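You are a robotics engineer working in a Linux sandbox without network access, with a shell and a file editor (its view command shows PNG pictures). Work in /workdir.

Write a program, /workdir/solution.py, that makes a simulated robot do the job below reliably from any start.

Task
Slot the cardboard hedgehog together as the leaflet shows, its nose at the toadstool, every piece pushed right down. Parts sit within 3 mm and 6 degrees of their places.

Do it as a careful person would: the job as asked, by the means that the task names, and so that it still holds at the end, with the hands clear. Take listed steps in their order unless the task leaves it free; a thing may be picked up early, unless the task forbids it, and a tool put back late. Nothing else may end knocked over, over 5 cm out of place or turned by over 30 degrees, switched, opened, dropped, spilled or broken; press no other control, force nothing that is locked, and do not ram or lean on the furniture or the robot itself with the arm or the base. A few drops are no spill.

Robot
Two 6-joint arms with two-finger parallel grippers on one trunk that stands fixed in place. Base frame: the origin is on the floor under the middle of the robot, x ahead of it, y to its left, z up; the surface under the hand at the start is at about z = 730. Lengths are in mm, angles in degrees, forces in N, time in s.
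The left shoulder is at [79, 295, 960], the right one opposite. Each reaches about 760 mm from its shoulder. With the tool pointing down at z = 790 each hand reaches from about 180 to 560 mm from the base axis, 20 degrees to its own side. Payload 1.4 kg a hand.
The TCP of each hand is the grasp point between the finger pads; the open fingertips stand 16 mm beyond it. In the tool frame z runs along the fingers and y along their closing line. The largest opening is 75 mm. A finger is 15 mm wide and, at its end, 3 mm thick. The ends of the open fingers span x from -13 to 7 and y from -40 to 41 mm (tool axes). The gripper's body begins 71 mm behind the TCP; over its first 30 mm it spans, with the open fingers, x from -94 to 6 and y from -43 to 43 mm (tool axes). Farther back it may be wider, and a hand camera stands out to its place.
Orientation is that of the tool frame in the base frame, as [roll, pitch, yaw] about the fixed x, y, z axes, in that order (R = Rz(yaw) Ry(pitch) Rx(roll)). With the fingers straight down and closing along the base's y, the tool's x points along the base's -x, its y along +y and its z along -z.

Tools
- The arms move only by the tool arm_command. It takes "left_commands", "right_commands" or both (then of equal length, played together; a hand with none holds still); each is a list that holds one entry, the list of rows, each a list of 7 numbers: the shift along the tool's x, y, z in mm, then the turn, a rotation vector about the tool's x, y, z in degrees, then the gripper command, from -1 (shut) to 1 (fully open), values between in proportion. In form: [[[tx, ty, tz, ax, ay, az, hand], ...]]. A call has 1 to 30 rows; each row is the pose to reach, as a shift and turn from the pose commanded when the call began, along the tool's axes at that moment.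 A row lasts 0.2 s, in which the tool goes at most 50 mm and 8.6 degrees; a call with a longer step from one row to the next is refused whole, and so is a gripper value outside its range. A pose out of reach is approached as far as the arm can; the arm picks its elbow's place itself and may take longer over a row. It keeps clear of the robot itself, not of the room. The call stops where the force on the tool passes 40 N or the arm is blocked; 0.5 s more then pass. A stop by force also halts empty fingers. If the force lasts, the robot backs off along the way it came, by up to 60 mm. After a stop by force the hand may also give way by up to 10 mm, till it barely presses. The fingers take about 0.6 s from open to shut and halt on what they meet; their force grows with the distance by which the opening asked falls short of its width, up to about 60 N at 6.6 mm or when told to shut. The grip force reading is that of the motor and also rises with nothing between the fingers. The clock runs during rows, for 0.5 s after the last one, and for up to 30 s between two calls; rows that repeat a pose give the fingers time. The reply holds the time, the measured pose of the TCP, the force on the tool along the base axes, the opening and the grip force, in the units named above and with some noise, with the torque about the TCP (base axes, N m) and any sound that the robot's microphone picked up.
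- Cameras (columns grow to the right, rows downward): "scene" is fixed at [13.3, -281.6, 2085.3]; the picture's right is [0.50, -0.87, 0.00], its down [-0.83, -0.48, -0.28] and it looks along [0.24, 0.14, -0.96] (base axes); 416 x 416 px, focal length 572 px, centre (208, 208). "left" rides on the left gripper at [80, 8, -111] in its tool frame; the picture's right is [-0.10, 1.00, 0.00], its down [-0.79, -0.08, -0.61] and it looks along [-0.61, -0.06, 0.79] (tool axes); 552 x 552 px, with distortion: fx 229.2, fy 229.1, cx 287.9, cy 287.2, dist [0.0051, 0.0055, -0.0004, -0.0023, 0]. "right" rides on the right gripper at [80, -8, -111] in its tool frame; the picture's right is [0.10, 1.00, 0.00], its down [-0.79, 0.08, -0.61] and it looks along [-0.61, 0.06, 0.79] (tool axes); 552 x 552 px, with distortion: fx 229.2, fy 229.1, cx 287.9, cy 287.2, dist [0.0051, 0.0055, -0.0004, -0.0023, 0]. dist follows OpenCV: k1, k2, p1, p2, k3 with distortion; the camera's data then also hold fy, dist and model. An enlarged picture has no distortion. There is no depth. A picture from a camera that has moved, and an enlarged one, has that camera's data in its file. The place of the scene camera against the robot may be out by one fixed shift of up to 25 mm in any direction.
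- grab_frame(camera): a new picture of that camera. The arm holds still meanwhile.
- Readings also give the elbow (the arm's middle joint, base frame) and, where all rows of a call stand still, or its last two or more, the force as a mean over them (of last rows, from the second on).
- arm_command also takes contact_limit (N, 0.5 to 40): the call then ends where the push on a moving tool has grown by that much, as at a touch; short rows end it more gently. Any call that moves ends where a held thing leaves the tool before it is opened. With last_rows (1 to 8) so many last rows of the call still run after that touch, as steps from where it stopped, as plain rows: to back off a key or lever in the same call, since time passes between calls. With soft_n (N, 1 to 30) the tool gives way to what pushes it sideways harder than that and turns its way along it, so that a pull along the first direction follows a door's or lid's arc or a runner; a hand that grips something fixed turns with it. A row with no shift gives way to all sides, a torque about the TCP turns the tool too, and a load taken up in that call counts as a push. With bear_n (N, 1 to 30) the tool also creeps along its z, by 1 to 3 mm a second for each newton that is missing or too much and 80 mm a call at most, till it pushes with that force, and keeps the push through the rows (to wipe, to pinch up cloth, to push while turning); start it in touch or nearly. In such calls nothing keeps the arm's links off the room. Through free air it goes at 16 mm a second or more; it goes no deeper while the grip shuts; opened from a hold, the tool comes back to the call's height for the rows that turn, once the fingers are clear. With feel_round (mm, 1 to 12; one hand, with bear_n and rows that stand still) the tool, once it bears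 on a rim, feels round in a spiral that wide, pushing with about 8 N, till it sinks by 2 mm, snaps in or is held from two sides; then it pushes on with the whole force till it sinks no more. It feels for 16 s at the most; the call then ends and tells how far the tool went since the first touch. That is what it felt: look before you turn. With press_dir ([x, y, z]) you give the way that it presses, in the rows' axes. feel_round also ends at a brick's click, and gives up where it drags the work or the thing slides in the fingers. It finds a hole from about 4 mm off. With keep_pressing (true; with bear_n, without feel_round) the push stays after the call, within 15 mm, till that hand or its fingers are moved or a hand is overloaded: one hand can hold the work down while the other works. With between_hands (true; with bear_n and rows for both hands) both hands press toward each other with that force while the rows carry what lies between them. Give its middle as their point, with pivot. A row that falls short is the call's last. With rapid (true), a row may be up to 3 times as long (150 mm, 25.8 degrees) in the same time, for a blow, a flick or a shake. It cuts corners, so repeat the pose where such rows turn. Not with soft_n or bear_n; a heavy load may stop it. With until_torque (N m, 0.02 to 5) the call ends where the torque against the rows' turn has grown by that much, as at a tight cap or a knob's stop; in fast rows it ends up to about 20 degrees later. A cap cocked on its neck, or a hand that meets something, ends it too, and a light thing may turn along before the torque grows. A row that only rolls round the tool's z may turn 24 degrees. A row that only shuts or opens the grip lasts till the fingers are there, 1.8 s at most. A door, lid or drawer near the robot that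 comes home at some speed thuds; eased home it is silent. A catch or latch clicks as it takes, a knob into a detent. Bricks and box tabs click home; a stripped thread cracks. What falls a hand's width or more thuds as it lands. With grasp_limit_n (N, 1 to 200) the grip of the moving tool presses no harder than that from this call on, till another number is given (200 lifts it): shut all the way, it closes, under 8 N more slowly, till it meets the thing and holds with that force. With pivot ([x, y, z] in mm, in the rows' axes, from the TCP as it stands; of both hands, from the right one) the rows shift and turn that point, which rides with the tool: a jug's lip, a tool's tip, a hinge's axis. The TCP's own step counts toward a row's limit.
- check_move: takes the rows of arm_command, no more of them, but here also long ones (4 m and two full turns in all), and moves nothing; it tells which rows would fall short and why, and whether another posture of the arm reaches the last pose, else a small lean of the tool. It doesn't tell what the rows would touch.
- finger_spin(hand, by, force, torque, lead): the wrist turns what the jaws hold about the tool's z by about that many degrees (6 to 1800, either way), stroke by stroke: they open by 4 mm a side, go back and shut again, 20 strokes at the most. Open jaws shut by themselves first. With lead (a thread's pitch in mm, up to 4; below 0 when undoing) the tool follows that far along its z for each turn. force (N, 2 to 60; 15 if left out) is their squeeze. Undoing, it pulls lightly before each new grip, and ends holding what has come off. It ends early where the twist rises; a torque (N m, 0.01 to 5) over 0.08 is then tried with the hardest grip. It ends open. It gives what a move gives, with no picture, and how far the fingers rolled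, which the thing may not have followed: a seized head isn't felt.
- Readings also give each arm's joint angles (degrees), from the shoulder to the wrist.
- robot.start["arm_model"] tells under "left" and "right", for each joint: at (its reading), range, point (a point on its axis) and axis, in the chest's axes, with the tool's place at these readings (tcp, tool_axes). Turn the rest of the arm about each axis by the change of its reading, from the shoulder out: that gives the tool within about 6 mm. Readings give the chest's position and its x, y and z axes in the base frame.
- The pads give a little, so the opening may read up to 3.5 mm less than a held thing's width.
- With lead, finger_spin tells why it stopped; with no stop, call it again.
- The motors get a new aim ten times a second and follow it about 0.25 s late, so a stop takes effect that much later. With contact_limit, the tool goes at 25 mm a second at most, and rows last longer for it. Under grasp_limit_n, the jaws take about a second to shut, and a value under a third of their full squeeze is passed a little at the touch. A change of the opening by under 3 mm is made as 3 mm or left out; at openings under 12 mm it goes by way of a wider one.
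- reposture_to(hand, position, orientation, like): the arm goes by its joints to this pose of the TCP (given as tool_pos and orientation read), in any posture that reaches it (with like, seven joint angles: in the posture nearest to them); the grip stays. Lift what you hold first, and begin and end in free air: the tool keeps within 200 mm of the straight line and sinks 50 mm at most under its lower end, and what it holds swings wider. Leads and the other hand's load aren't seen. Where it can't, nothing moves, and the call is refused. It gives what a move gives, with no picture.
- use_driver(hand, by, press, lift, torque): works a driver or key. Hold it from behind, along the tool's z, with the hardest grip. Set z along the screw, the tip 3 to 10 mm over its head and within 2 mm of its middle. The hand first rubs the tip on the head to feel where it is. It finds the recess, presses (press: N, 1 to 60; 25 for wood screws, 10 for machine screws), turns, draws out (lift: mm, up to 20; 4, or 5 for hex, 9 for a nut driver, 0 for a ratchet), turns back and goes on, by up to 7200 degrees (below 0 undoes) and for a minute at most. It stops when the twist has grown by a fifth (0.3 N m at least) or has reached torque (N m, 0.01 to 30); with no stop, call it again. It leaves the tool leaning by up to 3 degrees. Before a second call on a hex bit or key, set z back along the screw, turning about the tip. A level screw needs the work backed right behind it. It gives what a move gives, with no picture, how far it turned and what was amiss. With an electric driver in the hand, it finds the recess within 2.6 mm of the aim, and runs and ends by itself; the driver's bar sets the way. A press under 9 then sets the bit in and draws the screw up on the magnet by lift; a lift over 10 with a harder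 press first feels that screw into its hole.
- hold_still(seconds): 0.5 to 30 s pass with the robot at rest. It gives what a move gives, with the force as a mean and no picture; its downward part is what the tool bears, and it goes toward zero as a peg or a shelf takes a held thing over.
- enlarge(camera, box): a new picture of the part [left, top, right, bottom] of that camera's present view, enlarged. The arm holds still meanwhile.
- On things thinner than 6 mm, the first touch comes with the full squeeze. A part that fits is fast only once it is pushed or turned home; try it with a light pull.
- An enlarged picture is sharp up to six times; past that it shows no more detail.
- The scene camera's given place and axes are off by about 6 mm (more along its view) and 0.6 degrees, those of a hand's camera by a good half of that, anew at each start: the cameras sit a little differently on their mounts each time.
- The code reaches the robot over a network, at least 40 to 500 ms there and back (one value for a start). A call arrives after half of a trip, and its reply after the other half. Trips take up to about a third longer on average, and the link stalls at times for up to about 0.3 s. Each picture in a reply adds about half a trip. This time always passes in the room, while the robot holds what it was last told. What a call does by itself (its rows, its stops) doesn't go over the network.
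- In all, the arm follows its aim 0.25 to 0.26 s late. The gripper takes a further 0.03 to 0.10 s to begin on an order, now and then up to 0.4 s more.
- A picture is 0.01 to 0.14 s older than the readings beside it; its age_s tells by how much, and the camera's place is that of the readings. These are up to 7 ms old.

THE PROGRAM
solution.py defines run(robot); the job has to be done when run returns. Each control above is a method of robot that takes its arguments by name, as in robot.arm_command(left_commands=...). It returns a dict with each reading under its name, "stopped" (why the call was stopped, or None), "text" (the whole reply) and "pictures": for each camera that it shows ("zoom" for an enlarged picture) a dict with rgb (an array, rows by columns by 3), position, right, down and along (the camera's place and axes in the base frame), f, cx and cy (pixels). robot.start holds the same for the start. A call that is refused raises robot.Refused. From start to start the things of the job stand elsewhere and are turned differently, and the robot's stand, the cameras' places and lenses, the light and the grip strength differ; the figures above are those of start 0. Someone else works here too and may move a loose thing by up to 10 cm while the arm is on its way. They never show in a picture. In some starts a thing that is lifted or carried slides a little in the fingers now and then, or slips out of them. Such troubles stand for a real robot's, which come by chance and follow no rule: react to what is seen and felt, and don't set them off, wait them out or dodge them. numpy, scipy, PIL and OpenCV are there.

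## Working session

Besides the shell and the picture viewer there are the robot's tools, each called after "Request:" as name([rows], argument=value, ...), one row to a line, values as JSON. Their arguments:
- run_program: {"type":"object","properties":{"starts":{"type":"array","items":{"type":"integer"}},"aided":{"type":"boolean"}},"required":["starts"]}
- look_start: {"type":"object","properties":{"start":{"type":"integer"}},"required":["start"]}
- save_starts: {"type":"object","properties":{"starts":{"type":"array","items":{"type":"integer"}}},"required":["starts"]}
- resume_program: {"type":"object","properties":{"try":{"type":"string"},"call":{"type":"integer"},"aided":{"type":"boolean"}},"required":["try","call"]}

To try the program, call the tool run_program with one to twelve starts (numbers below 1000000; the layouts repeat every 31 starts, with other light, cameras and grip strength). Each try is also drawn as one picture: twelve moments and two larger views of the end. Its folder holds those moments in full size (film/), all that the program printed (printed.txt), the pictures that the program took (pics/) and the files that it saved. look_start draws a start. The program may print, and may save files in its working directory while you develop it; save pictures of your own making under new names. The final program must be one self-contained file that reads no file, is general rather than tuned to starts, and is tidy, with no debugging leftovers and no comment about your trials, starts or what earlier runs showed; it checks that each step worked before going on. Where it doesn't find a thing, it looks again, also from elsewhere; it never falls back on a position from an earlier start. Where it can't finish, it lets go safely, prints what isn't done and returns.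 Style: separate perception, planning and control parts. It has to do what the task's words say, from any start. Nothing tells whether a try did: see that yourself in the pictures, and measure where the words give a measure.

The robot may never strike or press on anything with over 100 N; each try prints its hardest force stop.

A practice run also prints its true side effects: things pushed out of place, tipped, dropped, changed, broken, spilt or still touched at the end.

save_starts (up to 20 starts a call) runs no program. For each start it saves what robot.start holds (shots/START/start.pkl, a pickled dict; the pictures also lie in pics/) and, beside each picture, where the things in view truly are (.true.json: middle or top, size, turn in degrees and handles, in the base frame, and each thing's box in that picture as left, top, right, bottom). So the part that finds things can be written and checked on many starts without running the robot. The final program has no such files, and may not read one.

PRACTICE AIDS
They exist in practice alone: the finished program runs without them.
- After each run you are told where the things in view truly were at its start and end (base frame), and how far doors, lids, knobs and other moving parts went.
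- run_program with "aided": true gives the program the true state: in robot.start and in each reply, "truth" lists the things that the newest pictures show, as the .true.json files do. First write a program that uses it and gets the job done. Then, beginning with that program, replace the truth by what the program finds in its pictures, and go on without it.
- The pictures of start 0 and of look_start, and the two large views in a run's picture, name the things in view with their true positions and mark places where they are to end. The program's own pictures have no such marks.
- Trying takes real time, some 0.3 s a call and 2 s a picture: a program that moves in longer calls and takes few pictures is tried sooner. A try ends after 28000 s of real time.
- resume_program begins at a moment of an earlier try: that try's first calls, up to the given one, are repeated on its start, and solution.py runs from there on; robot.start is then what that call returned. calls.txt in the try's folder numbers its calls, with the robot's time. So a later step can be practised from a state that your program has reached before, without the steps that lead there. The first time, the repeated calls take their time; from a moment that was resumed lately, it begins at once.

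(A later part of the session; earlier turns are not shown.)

Request:
run_program(starts=[712276,806987,632621,247804,835751,292820,110167,76863,708215,814887,233778,673884])

```text
start 712276: the program ran to its end; ended at 1136 s after 618 calls; force stops 0; side effects: none; picture: runs/057_start712276/film.png
truly, at the start (base frame, mm): leg arch middle [500.0, 210.0, 778.0], turned -90.0 degrees; leg arch middle [500.0, -410.0, 778.0], turned -90.0 degrees; hedgehog flank middle [350.0, -93.0, 773.0], turned -90.0 degrees; hedgehog flank middle [295.0, -93.0, 773.0], turned -90.0 degrees; yellow spiny rib middle [500.0, 120.0, 777.0], turned -90.0 degrees; orange spiny rib middle [500.0, 75.0, 781.0], turned -90.0 degrees; red spiny rib middle [335.0, 165.0, 785.0], turned -90.0 degrees; brown spiny rib middle [335.0, 75.0, 788.0], turned -90.0 degrees; brown spiny rib middle [335.0, -365.0, 788.0], turned -90.0 degrees; red spiny rib middle [335.0, -275.0, 785.0], turned -90.0 degrees; orange spiny rib middle [500.0, -320.0, 781.0], turned -90.0 degrees; yellow spiny rib middle [335.0, -320.0, 777.0], turned -90.0 degrees; ear piece middle [500.0, 165.0, 775.0], turned -90.0 degrees; nose piece middle [500.0, -275.0, 767.0], turned -90.0 degrees; card apple middle [335.0, -410.0, 783.0], turned 0.0 degrees; card toadstool middle [335.0, 210.0, 776.0], turned 0.0 degrees
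truly, at the end (base frame, mm): leg arch middle [473.0, -53.0, 785.0], turned -90.0 degrees; leg arch middle [474.0, -168.0, 785.0], turned -90.0 degrees; hedgehog flank middle [463.0, -93.0, 813.0], turned -90.0 degrees; hedgehog flank middle [485.0, -92.0, 813.0], turned -90.0 degrees; yellow spiny rib middle [474.0, -42.0, 832.0], turned -90.0 degrees; orange spiny rib middle [474.0, -65.0, 836.0], turned -90.0 degrees; red spiny rib middle [473.0, -157.0, 840.0], turned -90.0 degrees; brown spiny rib middle [473.0, -111.0, 844.0], turned -89.0 degrees; brown spiny rib middle [474.0, -134.0, 844.0], turned -90.0 degrees; red spiny rib middle [474.0, -88.0, 840.0], turned -90.0 degrees; orange spiny rib middle [473.0, -180.0, 836.0], turned -90.0 degrees; yellow spiny rib middle [473.0, -203.0, 832.0], turned -90.0 degrees; ear piece middle [474.0, -19.0, 833.0], turned -90.0 degrees; nose piece middle [474.0, 24.0, 814.0], turned -89.0 degrees; card apple middle [473.0, -123.0, 885.0], turned -90.0 degrees; card toadstool middle [426.0, 12.0, 783.0], turned -90.0 degrees
The hedgehog is complete.

start 806987: the program ran to its end; ended at 862 s after 637 calls; force stops 1, the hardest at 40 N; side effects: none; picture: runs/057_start806987/film.png
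truly, at the start (base frame, mm): leg arch middle [500.0, 260.0, 778.0], turned -90.0 degrees; leg arch middle [500.0, -360.0, 778.0], turned -90.0 degrees; hedgehog flank middle [350.0, -43.0, 773.0], turned -90.0 degrees; hedgehog flank middle [295.0, -43.0, 773.0], turned -90.0 degrees; yellow spiny rib middle [500.0, 170.0, 777.0], turned -90.0 degrees; orange spiny rib middle [500.0, 125.0, 781.0], turned -90.0 degrees; red spiny rib middle [335.0, 215.0, 785.0], turned -90.0 degrees; brown spiny rib middle [335.0, 125.0, 788.0], turned -90.0 degrees; brown spiny rib middle [335.0, -315.0, 788.0], turned -90.0 degrees; red spiny rib middle [335.0, -225.0, 785.0], turned -90.0 degrees; orange spiny rib middle [500.0, -270.0, 781.0], turned -90.0 degrees; yellow spiny rib middle [335.0, -270.0, 777.0], turned -90.0 degrees; ear piece middle [500.0, 215.0, 775.0], turned -90.0 degrees; nose piece middle [500.0, -225.0, 767.0], turned -90.0 degrees; card apple middle [335.0, -360.0, 783.0], turned 0.0 degrees; card toadstool middle [335.0, 260.0, 776.0], turned 0.0 degrees
truly, at the end (base frame, mm): leg arch middle [474.0, -4.0, 785.0], turned -90.0 degrees; hedgehog flank middle [463.0, -43.0, 813.0], turned -90.0 degrees; hedgehog flank middle [485.0, -43.0, 813.0], turned -90.0 degrees; yellow spiny rib middle [474.0, 8.0, 832.0], turned -90.0 degrees; orange spiny rib middle [474.0, -15.0, 836.0], turned -90.0 degrees; red spiny rib middle [474.0, -38.0, 840.0], turned -90.0 degrees; brown spiny rib middle [474.0, -61.0, 844.0], turned -90.0 degrees; brown spiny rib middle [474.0, -84.0, 844.0], turned -90.0 degrees; red spiny rib middle [474.0, -107.0, 840.0], turned -90.0 degrees; orange spiny rib middle [475.0, -130.0, 836.0], turned -90.0 degrees; yellow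 spiny rib middle [475.0, -153.0, 832.0], turned -90.0 degrees; ear piece middle [474.0, 31.0, 833.0], turned -90.0 degrees; nose piece middle [473.0, 74.0, 814.0], turned -90.0 degrees; card apple middle [474.0, -73.0, 885.0], turned 90.0 degrees; card toadstool middle [428.0, 62.0, 783.0], turned -90.0 degrees
Trying again, because the right arm was held up (stopped in row 5 (right hand): the force on the tool passed its limit at 40 N (the readings are from after the stop); the commanded pose is now the measured one).
The hedgehog is complete.

start 632621: the program ran to its end; ended at 911 s after 614 calls; force stops 0; side effects: none; picture: runs/057_start632621/film.png
truly, at the start (base frame, mm): leg arch middle [450.0, 260.0, 778.0], turned -90.0 degrees; leg arch middle [450.0, -360.0, 778.0], turned -90.0 degrees; hedgehog flank middle [300.0, -43.0, 773.0], turned -90.0 degrees; hedgehog flank middle [245.0, -43.0, 773.0], turned -90.0 degrees; yellow spiny rib middle [450.0, 170.0, 777.0], turned -90.0 degrees; orange spiny rib middle [450.0, 125.0, 781.0], turned -90.0 degrees; red spiny rib middle [285.0, 215.0, 785.0], turned -90.0 degrees; brown spiny rib middle [285.0, 125.0, 788.0], turned -90.0 degrees; brown spiny rib middle [285.0, -315.0, 788.0], turned -90.0 degrees; red spiny rib middle [285.0, -225.0, 785.0], turned -90.0 degrees; orange spiny rib middle [450.0, -270.0, 781.0], turned -90.0 degrees; yellow spiny rib middle [285.0, -270.0, 777.0], turned -90.0 degrees; ear piece middle [450.0, 215.0, 775.0], turned -90.0 degrees; nose piece middle [450.0, -225.0, 767.0], turned -90.0 degrees; card apple middle [285.0, -360.0, 783.0], turned 0.0 degrees; card toadstool middle [285.0, 260.0, 776.0], turned 0.0 degrees
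truly, at the end (base frame, mm): leg arch middle [425.0, -4.0, 785.0], turned -90.0 degrees; leg arch middle [425.0, -119.0, 785.0], turned -90.0 degrees; hedgehog flank middle [414.0, -43.0, 813.0], turned -90.0 degrees; hedgehog flank middle [436.0, -43.0, 813.0], turned -90.0 degrees; yellow spiny rib middle [424.0, 8.0, 832.0], turned -90.0 degrees; orange spiny rib middle [424.0, -15.0, 836.0], turned -90.0 degrees; red spiny rib middle [424.0, -38.0, 840.0], turned -90.0 degrees; brown spiny rib middle [424.0, -61.0, 844.0], turned -90.0 degrees; brown spiny rib middle [424.0, -84.0, 844.0], turned -90.0 degrees; red spiny rib middle [424.0, -107.0, 840.0], turned -90.0 degrees; orange spiny rib middle [424.0, -130.0, 836.0], turned -90.0 degrees; yellow spiny rib middle [424.0, -153.0, 832.0], turned -90.0 degrees; ear piece middle [424.0, 31.0, 833.0], turned -90.0 degrees; nose piece middle [425.0, 74.0, 814.0], turned -90.0 degrees; card apple middle [424.0, -73.0, 885.0], turned 90.0 degrees; card toadstool middle [378.0, 62.0, 783.0], turned -90.0 degrees
The hedgehog is complete.

start 247804: the program ran to its end; ended at 1079 s after 579 calls; force stops 0; side effects: none; picture: runs/057_start247804/film.png
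truly, at the start (base frame, mm): leg arch middle [500.0, 310.0, 778.0], turned -90.0 degrees; leg arch middle [500.0, -310.0, 778.0], turned -90.0 degrees; hedgehog flank middle [350.0, 7.0, 773.0], turned -90.0 degrees; hedgehog flank middle [295.0, 7.0, 773.0], turned -90.0 degrees; yellow spiny rib middle [500.0, 220.0, 777.0], turned -90.0 degrees; orange spiny rib middle [500.0, 175.0, 781.0], turned -90.0 degrees; red spiny rib middle [335.0, 265.0, 785.0], turned -90.0 degrees; brown spiny rib middle [335.0, 175.0, 788.0], turned -90.0 degrees; brown spiny rib middle [335.0, -265.0, 788.0], turned -90.0 degrees; red spiny rib middle [335.0, -175.0, 785.0], turned -90.0 degrees; orange spiny rib middle [500.0, -220.0, 781.0], turned -90.0 degrees; yellow spiny rib middle [335.0, -220.0, 777.0], turned -90.0 degrees; ear piece middle [500.0, 265.0, 775.0], turned -90.0 degrees; nose piece middle [500.0, -175.0, 767.0], turned -90.0 degrees; card apple middle [335.0, -310.0, 783.0], turned 0.0 degrees; card toadstool middle [335.0, 310.0, 776.0], turned 0.0 degrees
truly, at the end (base frame, mm): leg arch middle [475.0, 46.0, 785.0], turned -90.0 degrees; leg arch middle [474.0, -69.0, 785.0], turned -90.0 degrees; hedgehog flank middle [486.0, 8.0, 813.0], turned -90.0 degrees; hedgehog flank middle [464.0, 8.0, 813.0], turned -90.0 degrees; yellow spiny rib middle [475.0, 58.0, 832.0], turned -90.0 degrees; orange spiny rib middle [475.0, 35.0, 836.0], turned -90.0 degrees; red spiny rib middle [475.0, 12.0, 840.0], turned -90.0 degrees; brown spiny rib middle [475.0, -11.0, 844.0], turned -90.0 degrees; brown spiny rib middle [475.0, -34.0, 844.0], turned -90.0 degrees; red spiny rib middle [474.0, -57.0, 840.0], turned -90.0 degrees; orange spiny rib middle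 [474.0, -80.0, 836.0], turned -90.0 degrees; yellow spiny rib middle [474.0, -103.0, 832.0], turned -90.0 degrees; ear piece middle [475.0, 81.0, 833.0], turned -90.0 degrees; nose piece middle [475.0, 125.0, 814.0], turned -90.0 degrees; card apple middle [474.0, -22.0, 885.0], turned 90.0 degrees; card toadstool middle [428.0, 112.0, 783.0], turned -90.0 degrees
The hedgehog is complete.

start 835751: the program ran to its end; ended at 1194 s after 659 calls; force stops 0; side effects: none; picture: runs/057_start835751/film.png
truly, at the start (base frame, mm): leg arch middle [450.0, 260.0, 778.0], turned -90.0 degrees; leg arch middle [450.0, -360.0, 778.0], turned -90.0 degrees; hedgehog flank middle [300.0, -43.0, 773.0], turned -90.0 degrees; hedgehog flank middle [245.0, -43.0, 773.0], turned -90.0 degrees; yellow spiny rib middle [450.0, 170.0, 777.0], turned -90.0 degrees; orange spiny rib middle [450.0, 125.0, 781.0], turned -90.0 degrees; red spiny rib middle [285.0, 215.0, 785.0], turned -90.0 degrees; brown spiny rib middle [285.0, 125.0, 788.0], turned -90.0 degrees; brown spiny rib middle [285.0, -315.0, 788.0], turned -90.0 degrees; red spiny rib middle [285.0, -225.0, 785.0], turned -90.0 degrees; orange spiny rib middle [450.0, -270.0, 781.0], turned -90.0 degrees; yellow spiny rib middle [285.0, -270.0, 777.0], turned -90.0 degrees; ear piece middle [450.0, 215.0, 775.0], turned -90.0 degrees; nose piece middle [450.0, -225.0, 767.0], turned -90.0 degrees; card apple middle [285.0, -360.0, 783.0], turned 0.0 degrees; card toadstool middle [285.0, 260.0, 776.0], turned 0.0 degrees
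truly, at the end (base frame, mm): leg arch middle [425.0, -4.0, 785.0], turned -90.0 degrees; leg arch middle [424.0, -119.0, 785.0], turned -90.0 degrees; hedgehog flank middle [436.0, -43.0, 813.0], turned -90.0 degrees; hedgehog flank middle [414.0, -43.0, 813.0], turned -90.0 degrees; yellow spiny rib middle [425.0, 8.0, 832.0], turned -90.0 degrees; orange spiny rib middle [425.0, -15.0, 836.0], turned -90.0 degrees; red spiny rib middle [425.0, -38.0, 840.0], turned -90.0 degrees; brown spiny rib middle [424.0, -61.0, 844.0], turned -90.0 degrees; brown spiny rib middle [424.0, -84.0, 844.0], turned -90.0 degrees; red spiny rib middle [424.0, -107.0, 840.0], turned -90.0 degrees; orange spiny rib middle [424.0, -130.0, 836.0], turned -90.0 degrees; yellow spiny rib middle [424.0, -153.0, 832.0], turned -90.0 degrees; ear piece middle [425.0, 31.0, 833.0], turned -90.0 degrees; nose piece middle [425.0, 74.0, 814.0], turned -90.0 degrees; card apple middle [424.0, -73.0, 885.0], turned 90.0 degrees; card toadstool middle [378.0, 62.0, 783.0], turned -90.0 degrees
Trying again, because no nose stands on the mat.
The hedgehog is complete.

start 292820: the program ran to its end; ended at 986 s after 591 calls; force stops 0; side effects: none; picture: runs/057_start292820/film.png
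truly, at the start (base frame, mm): leg arch middle [500.0, 260.0, 778.0], turned -90.0 degrees; leg arch middle [500.0, -360.0, 778.0], turned -90.0 degrees; hedgehog flank middle [350.0, -43.0, 773.0], turned -90.0 degrees; hedgehog flank middle [295.0, -43.0, 773.0], turned -90.0 degrees; yellow spiny rib middle [500.0, 170.0, 777.0], turned -90.0 degrees; orange spiny rib middle [500.0, 125.0, 781.0], turned -90.0 degrees; red spiny rib middle [335.0, 215.0, 785.0], turned -90.0 degrees; brown spiny rib middle [335.0, 125.0, 788.0], turned -90.0 degrees; brown spiny rib middle [335.0, -315.0, 788.0], turned -90.0 degrees; red spiny rib middle [335.0, -225.0, 785.0], turned -90.0 degrees; orange spiny rib middle [500.0, -270.0, 781.0], turned -90.0 degrees; yellow spiny rib middle [335.0, -270.0, 777.0], turned -90.0 degrees; ear piece middle [500.0, 215.0, 775.0], turned -90.0 degrees; nose piece middle [500.0, -225.0, 767.0], turned -90.0 degrees; card apple middle [335.0, -360.0, 783.0], turned 0.0 degrees; card toadstool middle [335.0, 260.0, 776.0], turned 0.0 degrees
truly, at the end (base frame, mm): leg arch middle [474.0, -3.0, 785.0], turned -90.0 degrees; hedgehog flank middle [485.0, -42.0, 813.0], turned -90.0 degrees; hedgehog flank middle [463.0, -42.0, 813.0], turned -90.0 degrees; yellow spiny rib middle [473.0, 8.0, 832.0], turned -89.0 degrees; orange spiny rib middle [473.0, -15.0, 836.0], turned -90.0 degrees; red spiny rib middle [474.0, -38.0, 840.0], turned -90.0 degrees; brown spiny rib middle [474.0, -61.0, 844.0], turned -89.0 degrees; brown spiny rib middle [474.0, -84.0, 844.0], turned -90.0 degrees; red spiny rib middle [474.0, -107.0, 840.0], turned -90.0 degrees; orange spiny rib middle [474.0, -130.0, 836.0], turned -90.0 degrees; yellow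 spiny rib middle [474.0, -153.0, 832.0], turned -90.0 degrees; ear piece middle [473.0, 31.0, 833.0], turned -90.0 degrees; nose piece middle [473.0, 74.0, 814.0], turned -90.0 degrees; card apple middle [474.0, -72.0, 885.0], turned 91.0 degrees; card toadstool middle [427.0, 62.0, 783.0], turned -90.0 degrees; hedgehog board middle [415.0, -50.0, 747.0], turned -90.0 degrees
The hedgehog is complete.

start 110167: the program ran to its end; ended at 1030 s after 712 calls; force stops 0; side effects: none; picture: runs/057_start110167/film.png
truly, at the start (base frame, mm): leg arch middle [550.0, 310.0, 778.0], turned -90.0 degrees; leg arch middle [550.0, -310.0, 778.0], turned -90.0 degrees; hedgehog flank middle [400.0, 7.0, 773.0], turned -90.0 degrees; hedgehog flank middle [345.0, 7.0, 773.0], turned -90.0 degrees; yellow spiny rib middle [550.0, 220.0, 777.0], turned -90.0 degrees; orange spiny rib middle [550.0, 175.0, 781.0], turned -90.0 degrees; red spiny rib middle [385.0, 265.0, 785.0], turned -90.0 degrees; brown spiny rib middle [385.0, 175.0, 788.0], turned -90.0 degrees; brown spiny rib middle [385.0, -265.0, 788.0], turned -90.0 degrees; red spiny rib middle [385.0, -175.0, 785.0], turned -90.0 degrees; orange spiny rib middle [550.0, -220.0, 781.0], turned -90.0 degrees; yellow spiny rib middle [385.0, -220.0, 777.0], turned -90.0 degrees; ear piece middle [550.0, 265.0, 775.0], turned -90.0 degrees; nose piece middle [550.0, -175.0, 767.0], turned -90.0 degrees; card apple middle [385.0, -310.0, 783.0], turned 0.0 degrees; card toadstool middle [385.0, 310.0, 776.0], turned 0.0 degrees
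truly, at the end (base frame, mm): leg arch middle [524.0, 47.0, 785.0], turned -90.0 degrees; hedgehog flank middle [513.0, 8.0, 813.0], turned -90.0 degrees; hedgehog flank middle [535.0, 8.0, 813.0], turned -90.0 degrees; yellow spiny rib middle [524.0, 58.0, 832.0], turned -90.0 degrees; orange spiny rib middle [524.0, 35.0, 836.0], turned -90.0 degrees; red spiny rib middle [524.0, 12.0, 840.0], turned -90.0 degrees; brown spiny rib middle [523.0, -11.0, 844.0], turned -90.0 degrees; brown spiny rib middle [523.0, -34.0, 844.0], turned -90.0 degrees; red spiny rib middle [523.0, -57.0, 840.0], turned -90.0 degrees; orange spiny rib middle [523.0, -80.0, 836.0], turned -90.0 degrees; yellow spiny rib middle [524.0, -103.0, 832.0], turned -90.0 degrees; ear piece middle [524.0, 81.0, 833.0], turned -90.0 degrees; nose piece middle [524.0, 125.0, 814.0], turned -90.0 degrees; card apple middle [523.0, -22.0, 885.0], turned 91.0 degrees
Trying again, because the flank won't go in.
The hedgehog is complete.

start 76863: the program ran to its end; ended at 830 s after 573 calls; force stops 0; side effects: none; picture: runs/057_start76863/film.png
truly, at the start (base frame, mm): leg arch middle [550.0, 210.0, 778.0], turned -90.0 degrees; leg arch middle [550.0, -410.0, 778.0], turned -90.0 degrees; hedgehog flank middle [400.0, -93.0, 773.0], turned -90.0 degrees; hedgehog flank middle [345.0, -93.0, 773.0], turned -90.0 degrees; yellow spiny rib middle [550.0, 120.0, 777.0], turned -90.0 degrees; orange spiny rib middle [550.0, 75.0, 781.0], turned -90.0 degrees; red spiny rib middle [385.0, 165.0, 785.0], turned -90.0 degrees; brown spiny rib middle [385.0, 75.0, 788.0], turned -90.0 degrees; brown spiny rib middle [385.0, -365.0, 788.0], turned -90.0 degrees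; red spiny rib middle [385.0, -275.0, 785.0], turned -90.0 degrees; orange spiny rib middle [550.0, -320.0, 781.0], turned -90.0 degrees; yellow spiny rib middle [385.0, -320.0, 777.0], turned -90.0 degrees; ear piece middle [550.0, 165.0, 775.0], turned -90.0 degrees; nose piece middle [550.0, -275.0, 767.0], turned -90.0 degrees; card apple middle [385.0, -410.0, 783.0], turned 0.0 degrees; card toadstool middle [385.0, 210.0, 776.0], turned 0.0 degrees
truly, at the end (base frame, mm): leg arch middle [524.0, -53.0, 785.0], turned -90.0 degrees; leg arch middle [524.0, -168.0, 785.0], turned -90.0 degrees; hedgehog flank middle [513.0, -92.0, 813.0], turned -90.0 degrees; hedgehog flank middle [535.0, -92.0, 813.0], turned -90.0 degrees; yellow spiny rib middle [524.0, -42.0, 832.0], turned -90.0 degrees; orange spiny rib middle [524.0, -64.0, 836.0], turned -90.0 degrees; red spiny rib middle [523.0, -157.0, 840.0], turned -90.0 degrees; brown spiny rib middle [523.0, -110.0, 844.0], turned -90.0 degrees; brown spiny rib middle [524.0, -134.0, 844.0], turned -90.0 degrees; red spiny rib middle [524.0, -88.0, 840.0], turned -90.0 degrees; orange spiny rib middle [523.0, -179.0, 836.0], turned -90.0 degrees; yellow spiny rib middle [523.0, -203.0, 832.0], turned -90.0 degrees; ear piece middle [524.0, -18.0, 833.0], turned -90.0 degrees; nose piece middle [524.0, 25.0, 814.0], turned -90.0 degrees; card apple middle [523.0, -122.0, 885.0], turned 90.0 degrees; card toadstool middle [477.0, 13.0, 783.0], turned -90.0 degrees
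The hedgehog is complete.

start 708215: the program ran to its end; ended at 855 s after 583 calls; force stops 0; side effects: none; picture: runs/057_start708215/film.png
truly, at the start (base frame, mm): leg arch middle [500.0, 210.0, 778.0], turned -90.0 degrees; leg arch middle [500.0, -410.0, 778.0], turned -90.0 degrees; hedgehog flank middle [350.0, -93.0, 773.0], turned -90.0 degrees; hedgehog flank middle [295.0, -93.0, 773.0], turned -90.0 degrees; yellow spiny rib middle [500.0, 120.0, 777.0], turned -90.0 degrees; orange spiny rib middle [500.0, 75.0, 781.0], turned -90.0 degrees; red spiny rib middle [335.0, 165.0, 785.0], turned -90.0 degrees; brown spiny rib middle [335.0, 75.0, 788.0], turned -90.0 degrees; brown spiny rib middle [335.0, -365.0, 788.0], turned -90.0 degrees; red spiny rib middle [335.0, -275.0, 785.0], turned -90.0 degrees; orange spiny rib middle [500.0, -320.0, 781.0], turned -90.0 degrees; yellow spiny rib middle [335.0, -320.0, 777.0], turned -90.0 degrees; ear piece middle [500.0, 165.0, 775.0], turned -90.0 degrees; nose piece middle [500.0, -275.0, 767.0], turned -90.0 degrees; card apple middle [335.0, -410.0, 783.0], turned 0.0 degrees; card toadstool middle [335.0, 210.0, 776.0], turned 0.0 degrees
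truly, at the end (base frame, mm): leg arch middle [474.0, -53.0, 785.0], turned -90.0 degrees; leg arch middle [474.0, -168.0, 785.0], turned -90.0 degrees; hedgehog flank middle [463.0, -92.0, 813.0], turned -90.0 degrees; hedgehog flank middle [485.0, -92.0, 813.0], turned -90.0 degrees; yellow spiny rib middle [474.0, -42.0, 832.0], turned -90.0 degrees; orange spiny rib middle [474.0, -65.0, 836.0], turned -90.0 degrees; red spiny rib middle [474.0, -157.0, 840.0], turned -90.0 degrees; brown spiny rib middle [474.0, -110.0, 844.0], turned -90.0 degrees; brown spiny rib middle [474.0, -134.0, 844.0], turned -90.0 degrees; red spiny rib middle [474.0, -88.0, 840.0], turned -90.0 degrees; orange spiny rib middle [474.0, -180.0, 836.0], turned -90.0 degrees; yellow spiny rib middle [474.0, -202.0, 832.0], turned -90.0 degrees; ear piece middle [475.0, -18.0, 833.0], turned -90.0 degrees; nose piece middle [475.0, 25.0, 814.0], turned -90.0 degrees; card apple middle [474.0, -122.0, 885.0], turned -89.0 degrees; card toadstool middle [427.0, 13.0, 783.0], turned -90.0 degrees
The hedgehog is complete.

start 814887: the program ran to its end; ended at 991 s after 602 calls; force stops 0; side effects: none; picture: runs/057_start814887/film.png
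truly, at the start (base frame, mm): leg arch middle [500.0, 310.0, 778.0], turned -90.0 degrees; leg arch middle [500.0, -310.0, 778.0], turned -90.0 degrees; hedgehog flank middle [350.0, 7.0, 773.0], turned -90.0 degrees; hedgehog flank middle [295.0, 7.0, 773.0], turned -90.0 degrees; yellow spiny rib middle [500.0, 220.0, 777.0], turned -90.0 degrees; orange spiny rib middle [500.0, 175.0, 781.0], turned -90.0 degrees; red spiny rib middle [335.0, 265.0, 785.0], turned -90.0 degrees; brown spiny rib middle [335.0, 175.0, 788.0], turned -90.0 degrees; brown spiny rib middle [335.0, -265.0, 788.0], turned -90.0 degrees; red spiny rib middle [335.0, -175.0, 785.0], turned -90.0 degrees; orange spiny rib middle [500.0, -220.0, 781.0], turned -90.0 degrees; yellow spiny rib middle [335.0, -220.0, 777.0], turned -90.0 degrees; ear piece middle [500.0, 265.0, 775.0], turned -90.0 degrees; nose piece middle [500.0, -175.0, 767.0], turned -90.0 degrees; card apple middle [335.0, -310.0, 783.0], turned 0.0 degrees; card toadstool middle [335.0, 310.0, 776.0], turned 0.0 degrees
truly, at the end (base frame, mm): leg arch middle [475.0, 47.0, 785.0], turned -90.0 degrees; leg arch middle [475.0, -68.0, 785.0], turned -90.0 degrees; hedgehog flank middle [486.0, 8.0, 813.0], turned -90.0 degrees; hedgehog flank middle [464.0, 8.0, 813.0], turned -90.0 degrees; yellow spiny rib middle [475.0, 58.0, 832.0], turned -90.0 degrees; orange spiny rib middle [475.0, 35.0, 836.0], turned -90.0 degrees; red spiny rib middle [475.0, 12.0, 840.0], turned -90.0 degrees; brown spiny rib middle [475.0, -11.0, 844.0], turned -90.0 degrees; brown spiny rib middle [474.0, -34.0, 844.0], turned -90.0 degrees; red spiny rib middle [474.0, -57.0, 840.0], turned -90.0 degrees; orange spiny rib middle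 [474.0, -80.0, 836.0], turned -90.0 degrees; yellow spiny rib middle [474.0, -103.0, 832.0], turned -90.0 degrees; ear piece middle [475.0, 81.0, 833.0], turned -90.0 degrees; nose piece middle [475.0, 124.0, 814.0], turned -90.0 degrees; card apple middle [474.0, -22.0, 885.0], turned 90.0 degrees; card toadstool middle [428.0, 112.0, 783.0], turned -90.0 degrees
The hedgehog is complete.

start 233778: the program ran to its end; ended at 1112 s after 583 calls; force stops 0; side effects: none; picture: runs/057_start233778/film.png
truly, at the start (base frame, mm): leg arch middle [500.0, 310.0, 778.0], turned -90.0 degrees; leg arch middle [500.0, -310.0, 778.0], turned -90.0 degrees; hedgehog flank middle [350.0, 7.0, 773.0], turned -90.0 degrees; hedgehog flank middle [295.0, 7.0, 773.0], turned -90.0 degrees; yellow spiny rib middle [500.0, 220.0, 777.0], turned -90.0 degrees; orange spiny rib middle [500.0, 175.0, 781.0], turned -90.0 degrees; red spiny rib middle [335.0, 265.0, 785.0], turned -90.0 degrees; brown spiny rib middle [335.0, 175.0, 788.0], turned -90.0 degrees; brown spiny rib middle [335.0, -265.0, 788.0], turned -90.0 degrees; red spiny rib middle [335.0, -175.0, 785.0], turned -90.0 degrees; orange spiny rib middle [500.0, -220.0, 781.0], turned -90.0 degrees; yellow spiny rib middle [335.0, -220.0, 777.0], turned -90.0 degrees; ear piece middle [500.0, 265.0, 775.0], turned -90.0 degrees; nose piece middle [500.0, -175.0, 767.0], turned -90.0 degrees; card apple middle [335.0, -310.0, 783.0], turned 0.0 degrees; card toadstool middle [335.0, 310.0, 776.0], turned 0.0 degrees
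truly, at the end (base frame, mm): leg arch middle [474.0, 47.0, 785.0], turned -90.0 degrees; leg arch middle [474.0, -68.0, 785.0], turned -90.0 degrees; hedgehog flank middle [485.0, 8.0, 813.0], turned -90.0 degrees; hedgehog flank middle [463.0, 8.0, 813.0], turned -90.0 degrees; yellow spiny rib middle [474.0, 58.0, 832.0], turned -90.0 degrees; orange spiny rib middle [474.0, 35.0, 836.0], turned -90.0 degrees; red spiny rib middle [474.0, 12.0, 840.0], turned -90.0 degrees; brown spiny rib middle [474.0, -11.0, 844.0], turned -90.0 degrees; brown spiny rib middle [474.0, -34.0, 844.0], turned -90.0 degrees; red spiny rib middle [474.0, -57.0, 840.0], turned -90.0 degrees; orange spiny rib middle [474.0, -80.0, 836.0], turned -90.0 degrees; yellow spiny rib middle [474.0, -103.0, 832.0], turned -90.0 degrees; ear piece middle [474.0, 81.0, 833.0], turned -90.0 degrees; nose piece middle [474.0, 125.0, 814.0], turned -90.0 degrees; card apple middle [474.0, -22.0, 885.0], turned 90.0 degrees; card toadstool middle [428.0, 112.0, 783.0], turned 90.0 degrees
The hedgehog is complete.

start 673884: the program ran to its end; ended at 987 s after 622 calls; force stops 0; side effects: none; picture: runs/057_start673884/film.png
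truly, at the start (base frame, mm): leg arch middle [450.0, 260.0, 778.0], turned -90.0 degrees; leg arch middle [450.0, -360.0, 778.0], turned -90.0 degrees; hedgehog flank middle [300.0, -43.0, 773.0], turned -90.0 degrees; hedgehog flank middle [245.0, -43.0, 773.0], turned -90.0 degrees; yellow spiny rib middle [450.0, 170.0, 777.0], turned -90.0 degrees; orange spiny rib middle [450.0, 125.0, 781.0], turned -90.0 degrees; red spiny rib middle [285.0, 215.0, 785.0], turned -90.0 degrees; brown spiny rib middle [285.0, 125.0, 788.0], turned -90.0 degrees; brown spiny rib middle [285.0, -315.0, 788.0], turned -90.0 degrees; red spiny rib middle [285.0, -225.0, 785.0], turned -90.0 degrees; orange spiny rib middle [450.0, -270.0, 781.0], turned -90.0 degrees; yellow spiny rib middle [285.0, -270.0, 777.0], turned -90.0 degrees; ear piece middle [450.0, 215.0, 775.0], turned -90.0 degrees; nose piece middle [450.0, -225.0, 767.0], turned -90.0 degrees; card apple middle [285.0, -360.0, 783.0], turned 0.0 degrees; card toadstool middle [285.0, 260.0, 776.0], turned 0.0 degrees
truly, at the end (base frame, mm): leg arch middle [424.0, -3.0, 785.0], turned -90.0 degrees; leg arch middle [425.0, -119.0, 785.0], turned -90.0 degrees; hedgehog flank middle [435.0, -42.0, 813.0], turned -89.0 degrees; hedgehog flank middle [413.0, -43.0, 813.0], turned -89.0 degrees; yellow spiny rib middle [424.0, 8.0, 832.0], turned -89.0 degrees; orange spiny rib middle [424.0, -15.0, 836.0], turned -90.0 degrees; red spiny rib middle [424.0, -38.0, 840.0], turned -89.0 degrees; brown spiny rib middle [425.0, -61.0, 844.0], turned -90.0 degrees; brown spiny rib middle [425.0, -84.0, 844.0], turned -90.0 degrees; red spiny rib middle [425.0, -107.0, 840.0], turned -90.0 degrees; orange spiny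 rib middle [425.0, -130.0, 836.0], turned -90.0 degrees; yellow spiny rib middle [426.0, -153.0, 832.0], turned -90.0 degrees; ear piece middle [423.0, 31.0, 833.0], turned -90.0 degrees; nose piece middle [423.0, 74.0, 814.0], turned -89.0 degrees; card apple middle [424.0, -73.0, 885.0], turned 91.0 degrees; card toadstool middle [378.0, 62.0, 783.0], turned -90.0 degrees
The hedgehog is complete.
```

View /workdir/runs/057_start806987/film.png

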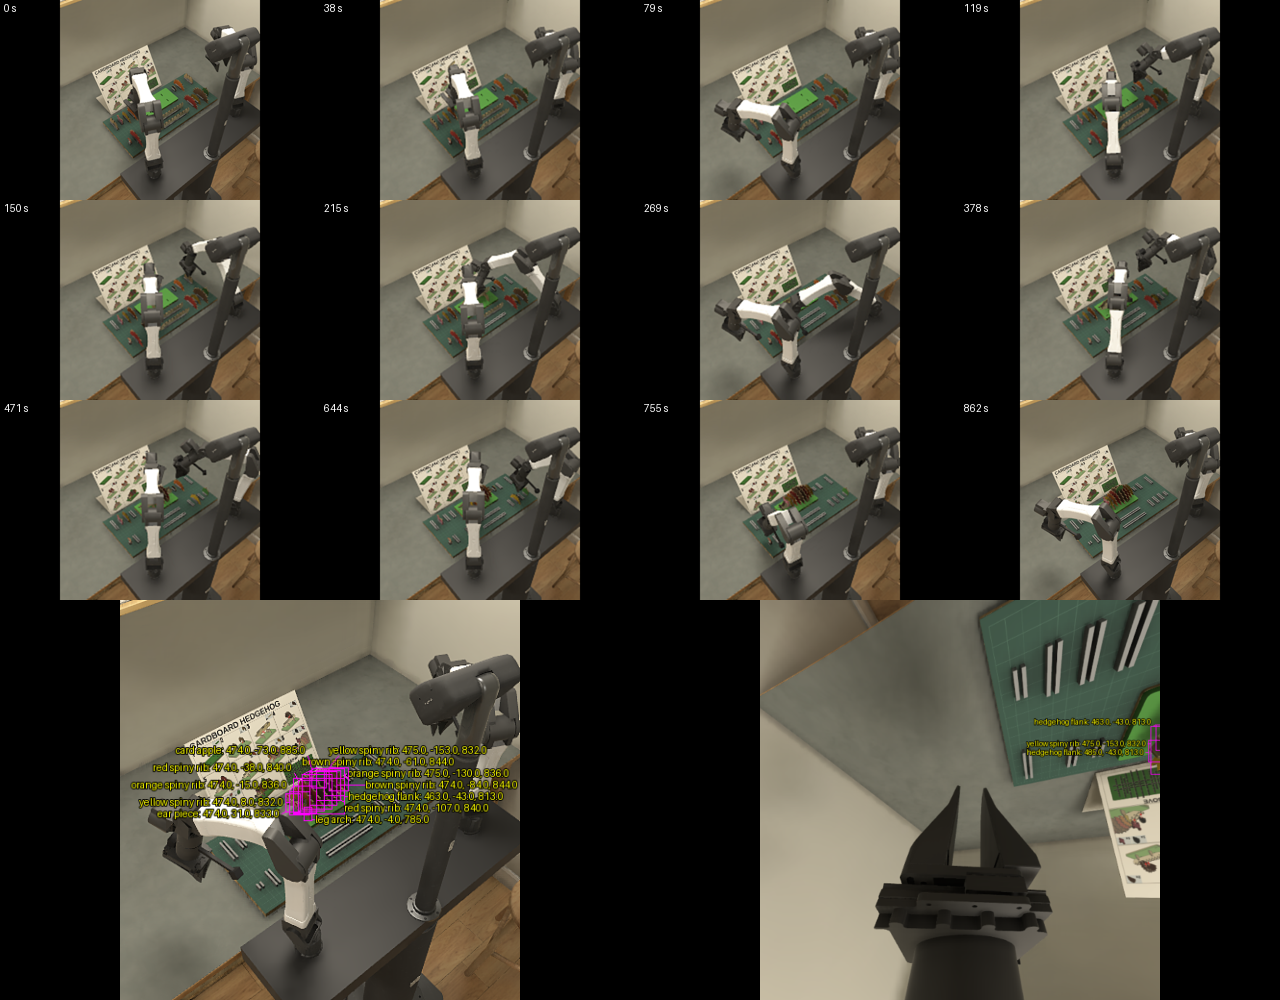

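View /workdir/runs/057_start110167/film.png

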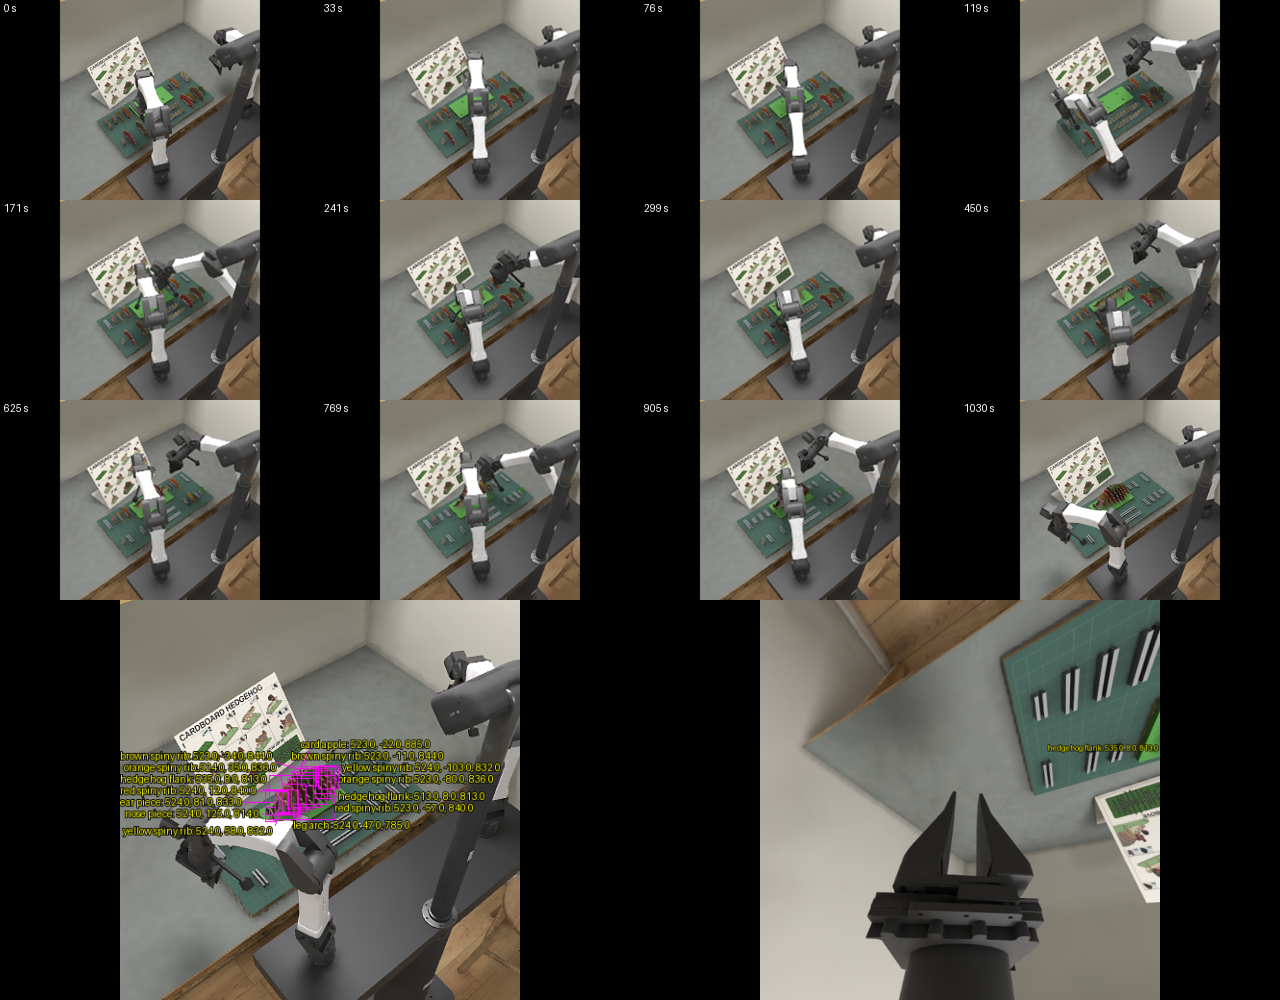

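```bash
cd /workdir; cat dev/pics.py; for s in 806987 110167 292820 835751; do echo == $s; ls runs/057_start$s/pics | grep png | wc -l; ls runs/057_start$s/pics | grep png | tail -8 | tr '\n' ' '; echo; grep -v "arm_command$\|grab_frame$" runs/057_start$s/calls.txt | head; done; ls runs/057_start806987/film
```

```text
import glob,cv2,numpy as np,sys
ims=[]
for a in sys.argv[1:]:
    d,cs=a.split(':'); d='/workdir/runs/'+d
    calls=[l.split() for l in open(d+'/calls.txt') if l[0].isdigit()]
    pc=[int(c[0]) for c in calls if c[3] in('grab_frame','enlarge')]
    fs=sorted([f for f in glob.glob(d+'/pics/*.png') if '/000_' not in f],key=lambda f:int(f.split('/')[-1].split('_')[0]))
    m=dict(zip(pc[-len(fs):],fs)); c0,n=map(int,cs.split('+'))
    for c in [c for c in m if c>c0][:n]:
        im=cv2.resize(cv2.imread(m[c]),(300,300)); cv2.putText(im,str(c)+' '+m[c].split('_')[-1][:-4],(5,18),0,.6,(0,255,255),2); ims.append(im)
while len(ims)%4: ims.append(ims[0]*0)
cv2.imwrite('/workdir/a.png',np.vstack([np.hstack(ims[k:k+4]) for k in range(0,len(ims),4)]))
== 806987
295
669_zoom.png 670_zoom.png 672_right.png 679_right.png 683_zoom.png 684_right.png 685_zoom.png 686_zoom.png 
35 71.4 s enlarge
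37 73.2 s enlarge
41 84.1 s enlarge
43 86.1 s enlarge
49 102.2 s enlarge
58 116.5 s enlarge
60 116.8 s enlarge
61 116.9 s enlarge
75 136.8 s enlarge
77 137.0 s enlarge
== 110167
368
746_zoom.png 747_zoom.png 750_right.png 757_right.png 761_zoom.png 762_right.png 763_zoom.png 764_zoom.png 
35 76.2 s enlarge
37 78.3 s enlarge
41 89.9 s enlarge
43 92.2 s enlarge
49 110.5 s enlarge
57 124.4 s enlarge
59 125.1 s enlarge
60 125.3 s enlarge
73 146.0 s enlarge
75 146.7 s enlarge
== 292820
276
625_zoom.png 626_zoom.png 629_right.png 635_right.png 640_zoom.png 641_right.png 642_zoom.png 643_zoom.png 
36 86.8 s enlarge
38 89.5 s enlarge
42 101.5 s enlarge
44 104.2 s enlarge
50 122.1 s enlarge
58 137.9 s enlarge
60 139.1 s enlarge
61 139.6 s enlarge
74 163.4 s enlarge
76 164.5 s enlarge
== 835751
305
693_zoom.png 694_zoom.png 697_right.png 703_right.png 707_zoom.png 708_right.png 709_zoom.png 710_zoom.png 
79 187.2 s enlarge
81 189.8 s enlarge
85 201.2 s enlarge
87 203.7 s enlarge
93 220.6 s enlarge
101 240.5 s enlarge
103 241.5 s enlarge
104 241.9 s enlarge
116 263.9 s enlarge
118 264.9 s enlarge
00_0s.png
01_38s.png
02_79s.png
03_119s.png
04_150s.png
05_215s.png
06_269s.png
07_378s.png
08_471s.png
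09_644s.png
10_755s.png
11_862s.png
```

```bash
cd /workdir; python3 - <<'E'
import glob,cv2,numpy as np
rows=[]
for s in (806987,110167,292820):
    fs=sorted([f for f in glob.glob(f'runs/057_start{s}/pics/*.png')],key=lambda f:int(f.split('/')[-1].split('_')[0]))
    z=[f for f in fs if 'zoom' in f]
    r=[]
    for f in [z[-5],z[-4],z[-3],z[-1]]:
        im=cv2.resize(cv2.imread(f),(400,400)); cv2.putText(im,f'{s} '+f.split('/')[-1],(5,18),0,.6,(0,255,255),2); r.append(im)
    rows.append(np.hstack(r))
cv2.imwrite('a.png',np.vstack(rows))
E
```

```text
(no output)
```

View /workdir/a.png

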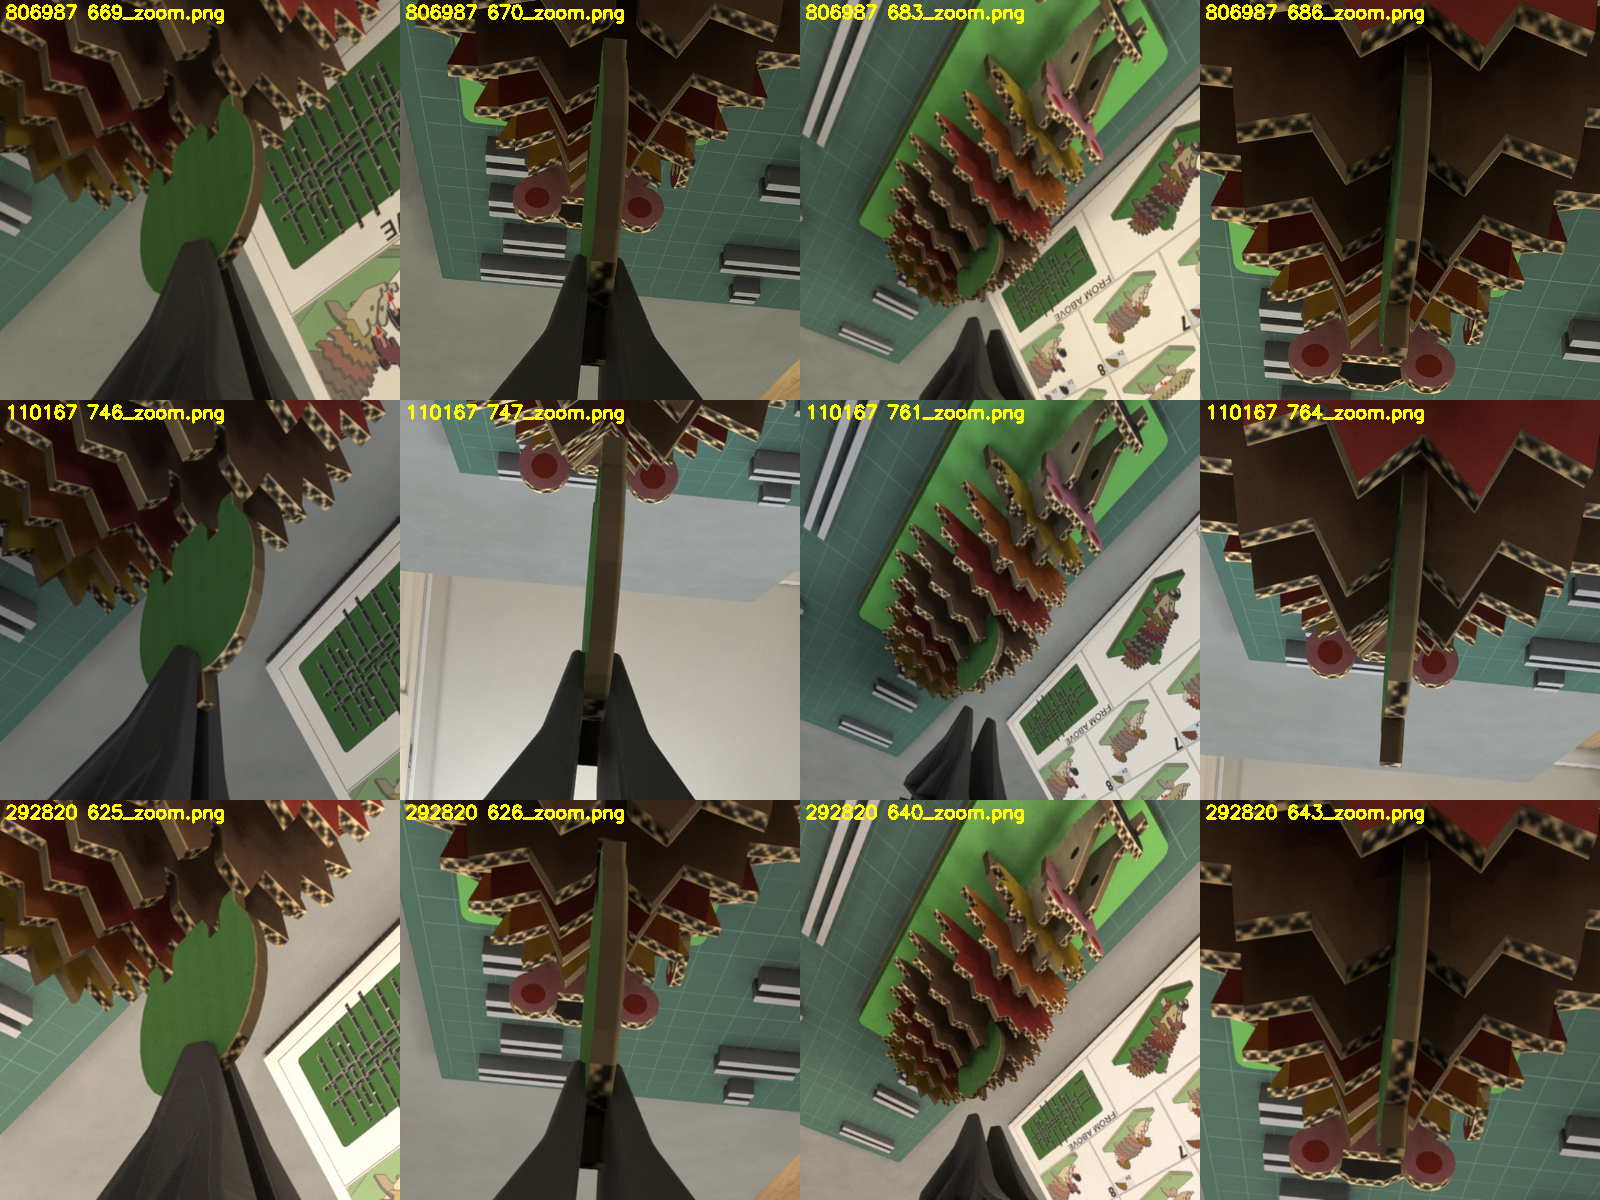

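```bash
cd /workdir; python3 - <<'E'
import glob,cv2,numpy as np
rows=[]
for s in (110167,):
    fs=sorted([f for f in glob.glob(f'runs/057_start{s}/pics/*.png')],key=lambda f:int(f.split('/')[-1].split('_')[0]))
    z=[f for f in fs if 'zoom' not in f]
    print([f.split('/')[-1] for f in z[-14:]])
    r=[]
    for f in z[-12:]:
        im=cv2.resize(cv2.imread(f),(400,400)); cv2.putText(im,f'{s} '+f.split('/')[-1],(5,18),0,.6,(0,255,255),2); r.append(im)
    rows+= [np.hstack(r[k:k+4]) for k in (0,4,8)]
cv2.imwrite('a.png',np.vstack(rows))
E
grep -n "held up" -B30 -A10 solution.py | sed -n 1,90p; grep -c "" runs/057_start806987/calls.txt; grep -v "arm_command$\|grab_frame$\|enlarge$" runs/057_start806987/calls.txt
```

```text
['707_left.png', '711_right.png', '713_left.png', '717_left.png', '723_left.png', '728_left.png', '733_left.png', '735_right.png', '738_right.png', '741_right.png', '745_right.png', '750_right.png', '757_right.png', '762_right.png']
1358-        joints, miss = self.calibration.joints(hands @ inverse(self.fingers), near, self.limits)
1359-        unsure = 2 * self.calibration.offsets
1360-        above = (joints - self.limits[:, 0] + np.minimum(unsure, 0)) * (1, 1, 0.3, 1, 1, 1)
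1361-        below = self.limits[:, 1] - joints - np.maximum(unsure, 0)
1362-        return joints, np.maximum(np.minimum(above, below).min(-1), 0) - miss
1363-
1364-    def balls(self, joints):
1365-        """Spheres that cover the arm in the base frame: centres and radii."""
1366-        tool, _, points = self.chain.links(joints)
1367-        shoulder, elbow, wrist = (points[..., k, None, :] for k in (1, 2, 3))
1368-        shares = np.linspace(0.2, 1, 5)[:, None]
1369-        hand = carry(tool, [(-44, 0, -165), (-44, 0, -100), (65, 0, -120), (-18, 0, -38), (0, 0, 0)])
1370-        centres = np.concatenate([shoulder + shares * (elbow - shoulder), elbow + shares * (wrist - elbow), hand], -2)
1371-        return centres, np.array([45] * 10 + [50, 68, 48, 45, 20])
1372-
1373-    def play(self, aims, widths=None, **options):
1374-        """Sends the motors through postures, one for each row, with the fingers at the widths."""
1375-        widths = np.broadcast_to(np.minimum(self.width if widths is None else widths, 75), len(aims))
1376-        for first in range(0, len(aims), 30):
1377-            part, openings = np.array(aims[first:first + 30]), widths[first:first + 30]
1378-            steps = inverse(self.chain.links(self.aim)[0]) @ self.chain.links(part)[0]
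1379-            rows = np.c_[steps[:, :3, 3], turn_of(steps[:, :3, :3]), openings / 37.5 - 1]
1380-            try:
1381-                reply = self.robot.arm_command(**{self.side + "_commands": [rows.tolist()]}, **options)
1382-            except self.robot.Refused as reason:
1383-                raise Trouble(f"a move of the {self.side} arm was refused: {reason}") from reason
1384-            self.note(reply)
1385-            self.aim, self.width = part[-1], openings[-1]
1386-            if reply["stopped"] or np.abs(self.aim - self.joints).max() > 9:
1387-                self.aim = self.joints
1388:                raise Trouble(f"the {self.side} arm was held up ({reply['stopped'] or 'it lags behind its aim'})")
1389-            if "out of reach" in reply["text"]:  # The next rows count from where the arm got to.
1390-                self.aim = self.joints
1391-
1392-    def follow(self, postures, width=None, bends=None, rest=1):
1393-        """Goes through postures, each aimed a little beyond to overcome the joints' friction.
1394-        What a move without load falls short is added to the aims that follow."""
1395-        aims = []
1396-        for step, posture in zip(np.diff([self.joints, *postures], axis=0), postures):
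1397-            self.heading = np.clip(self.heading + 16 * step, -1, 1)
1398-            self.slack = np.clip(self.slack - step[0], -self.PLAY, self.PLAY)
637
```

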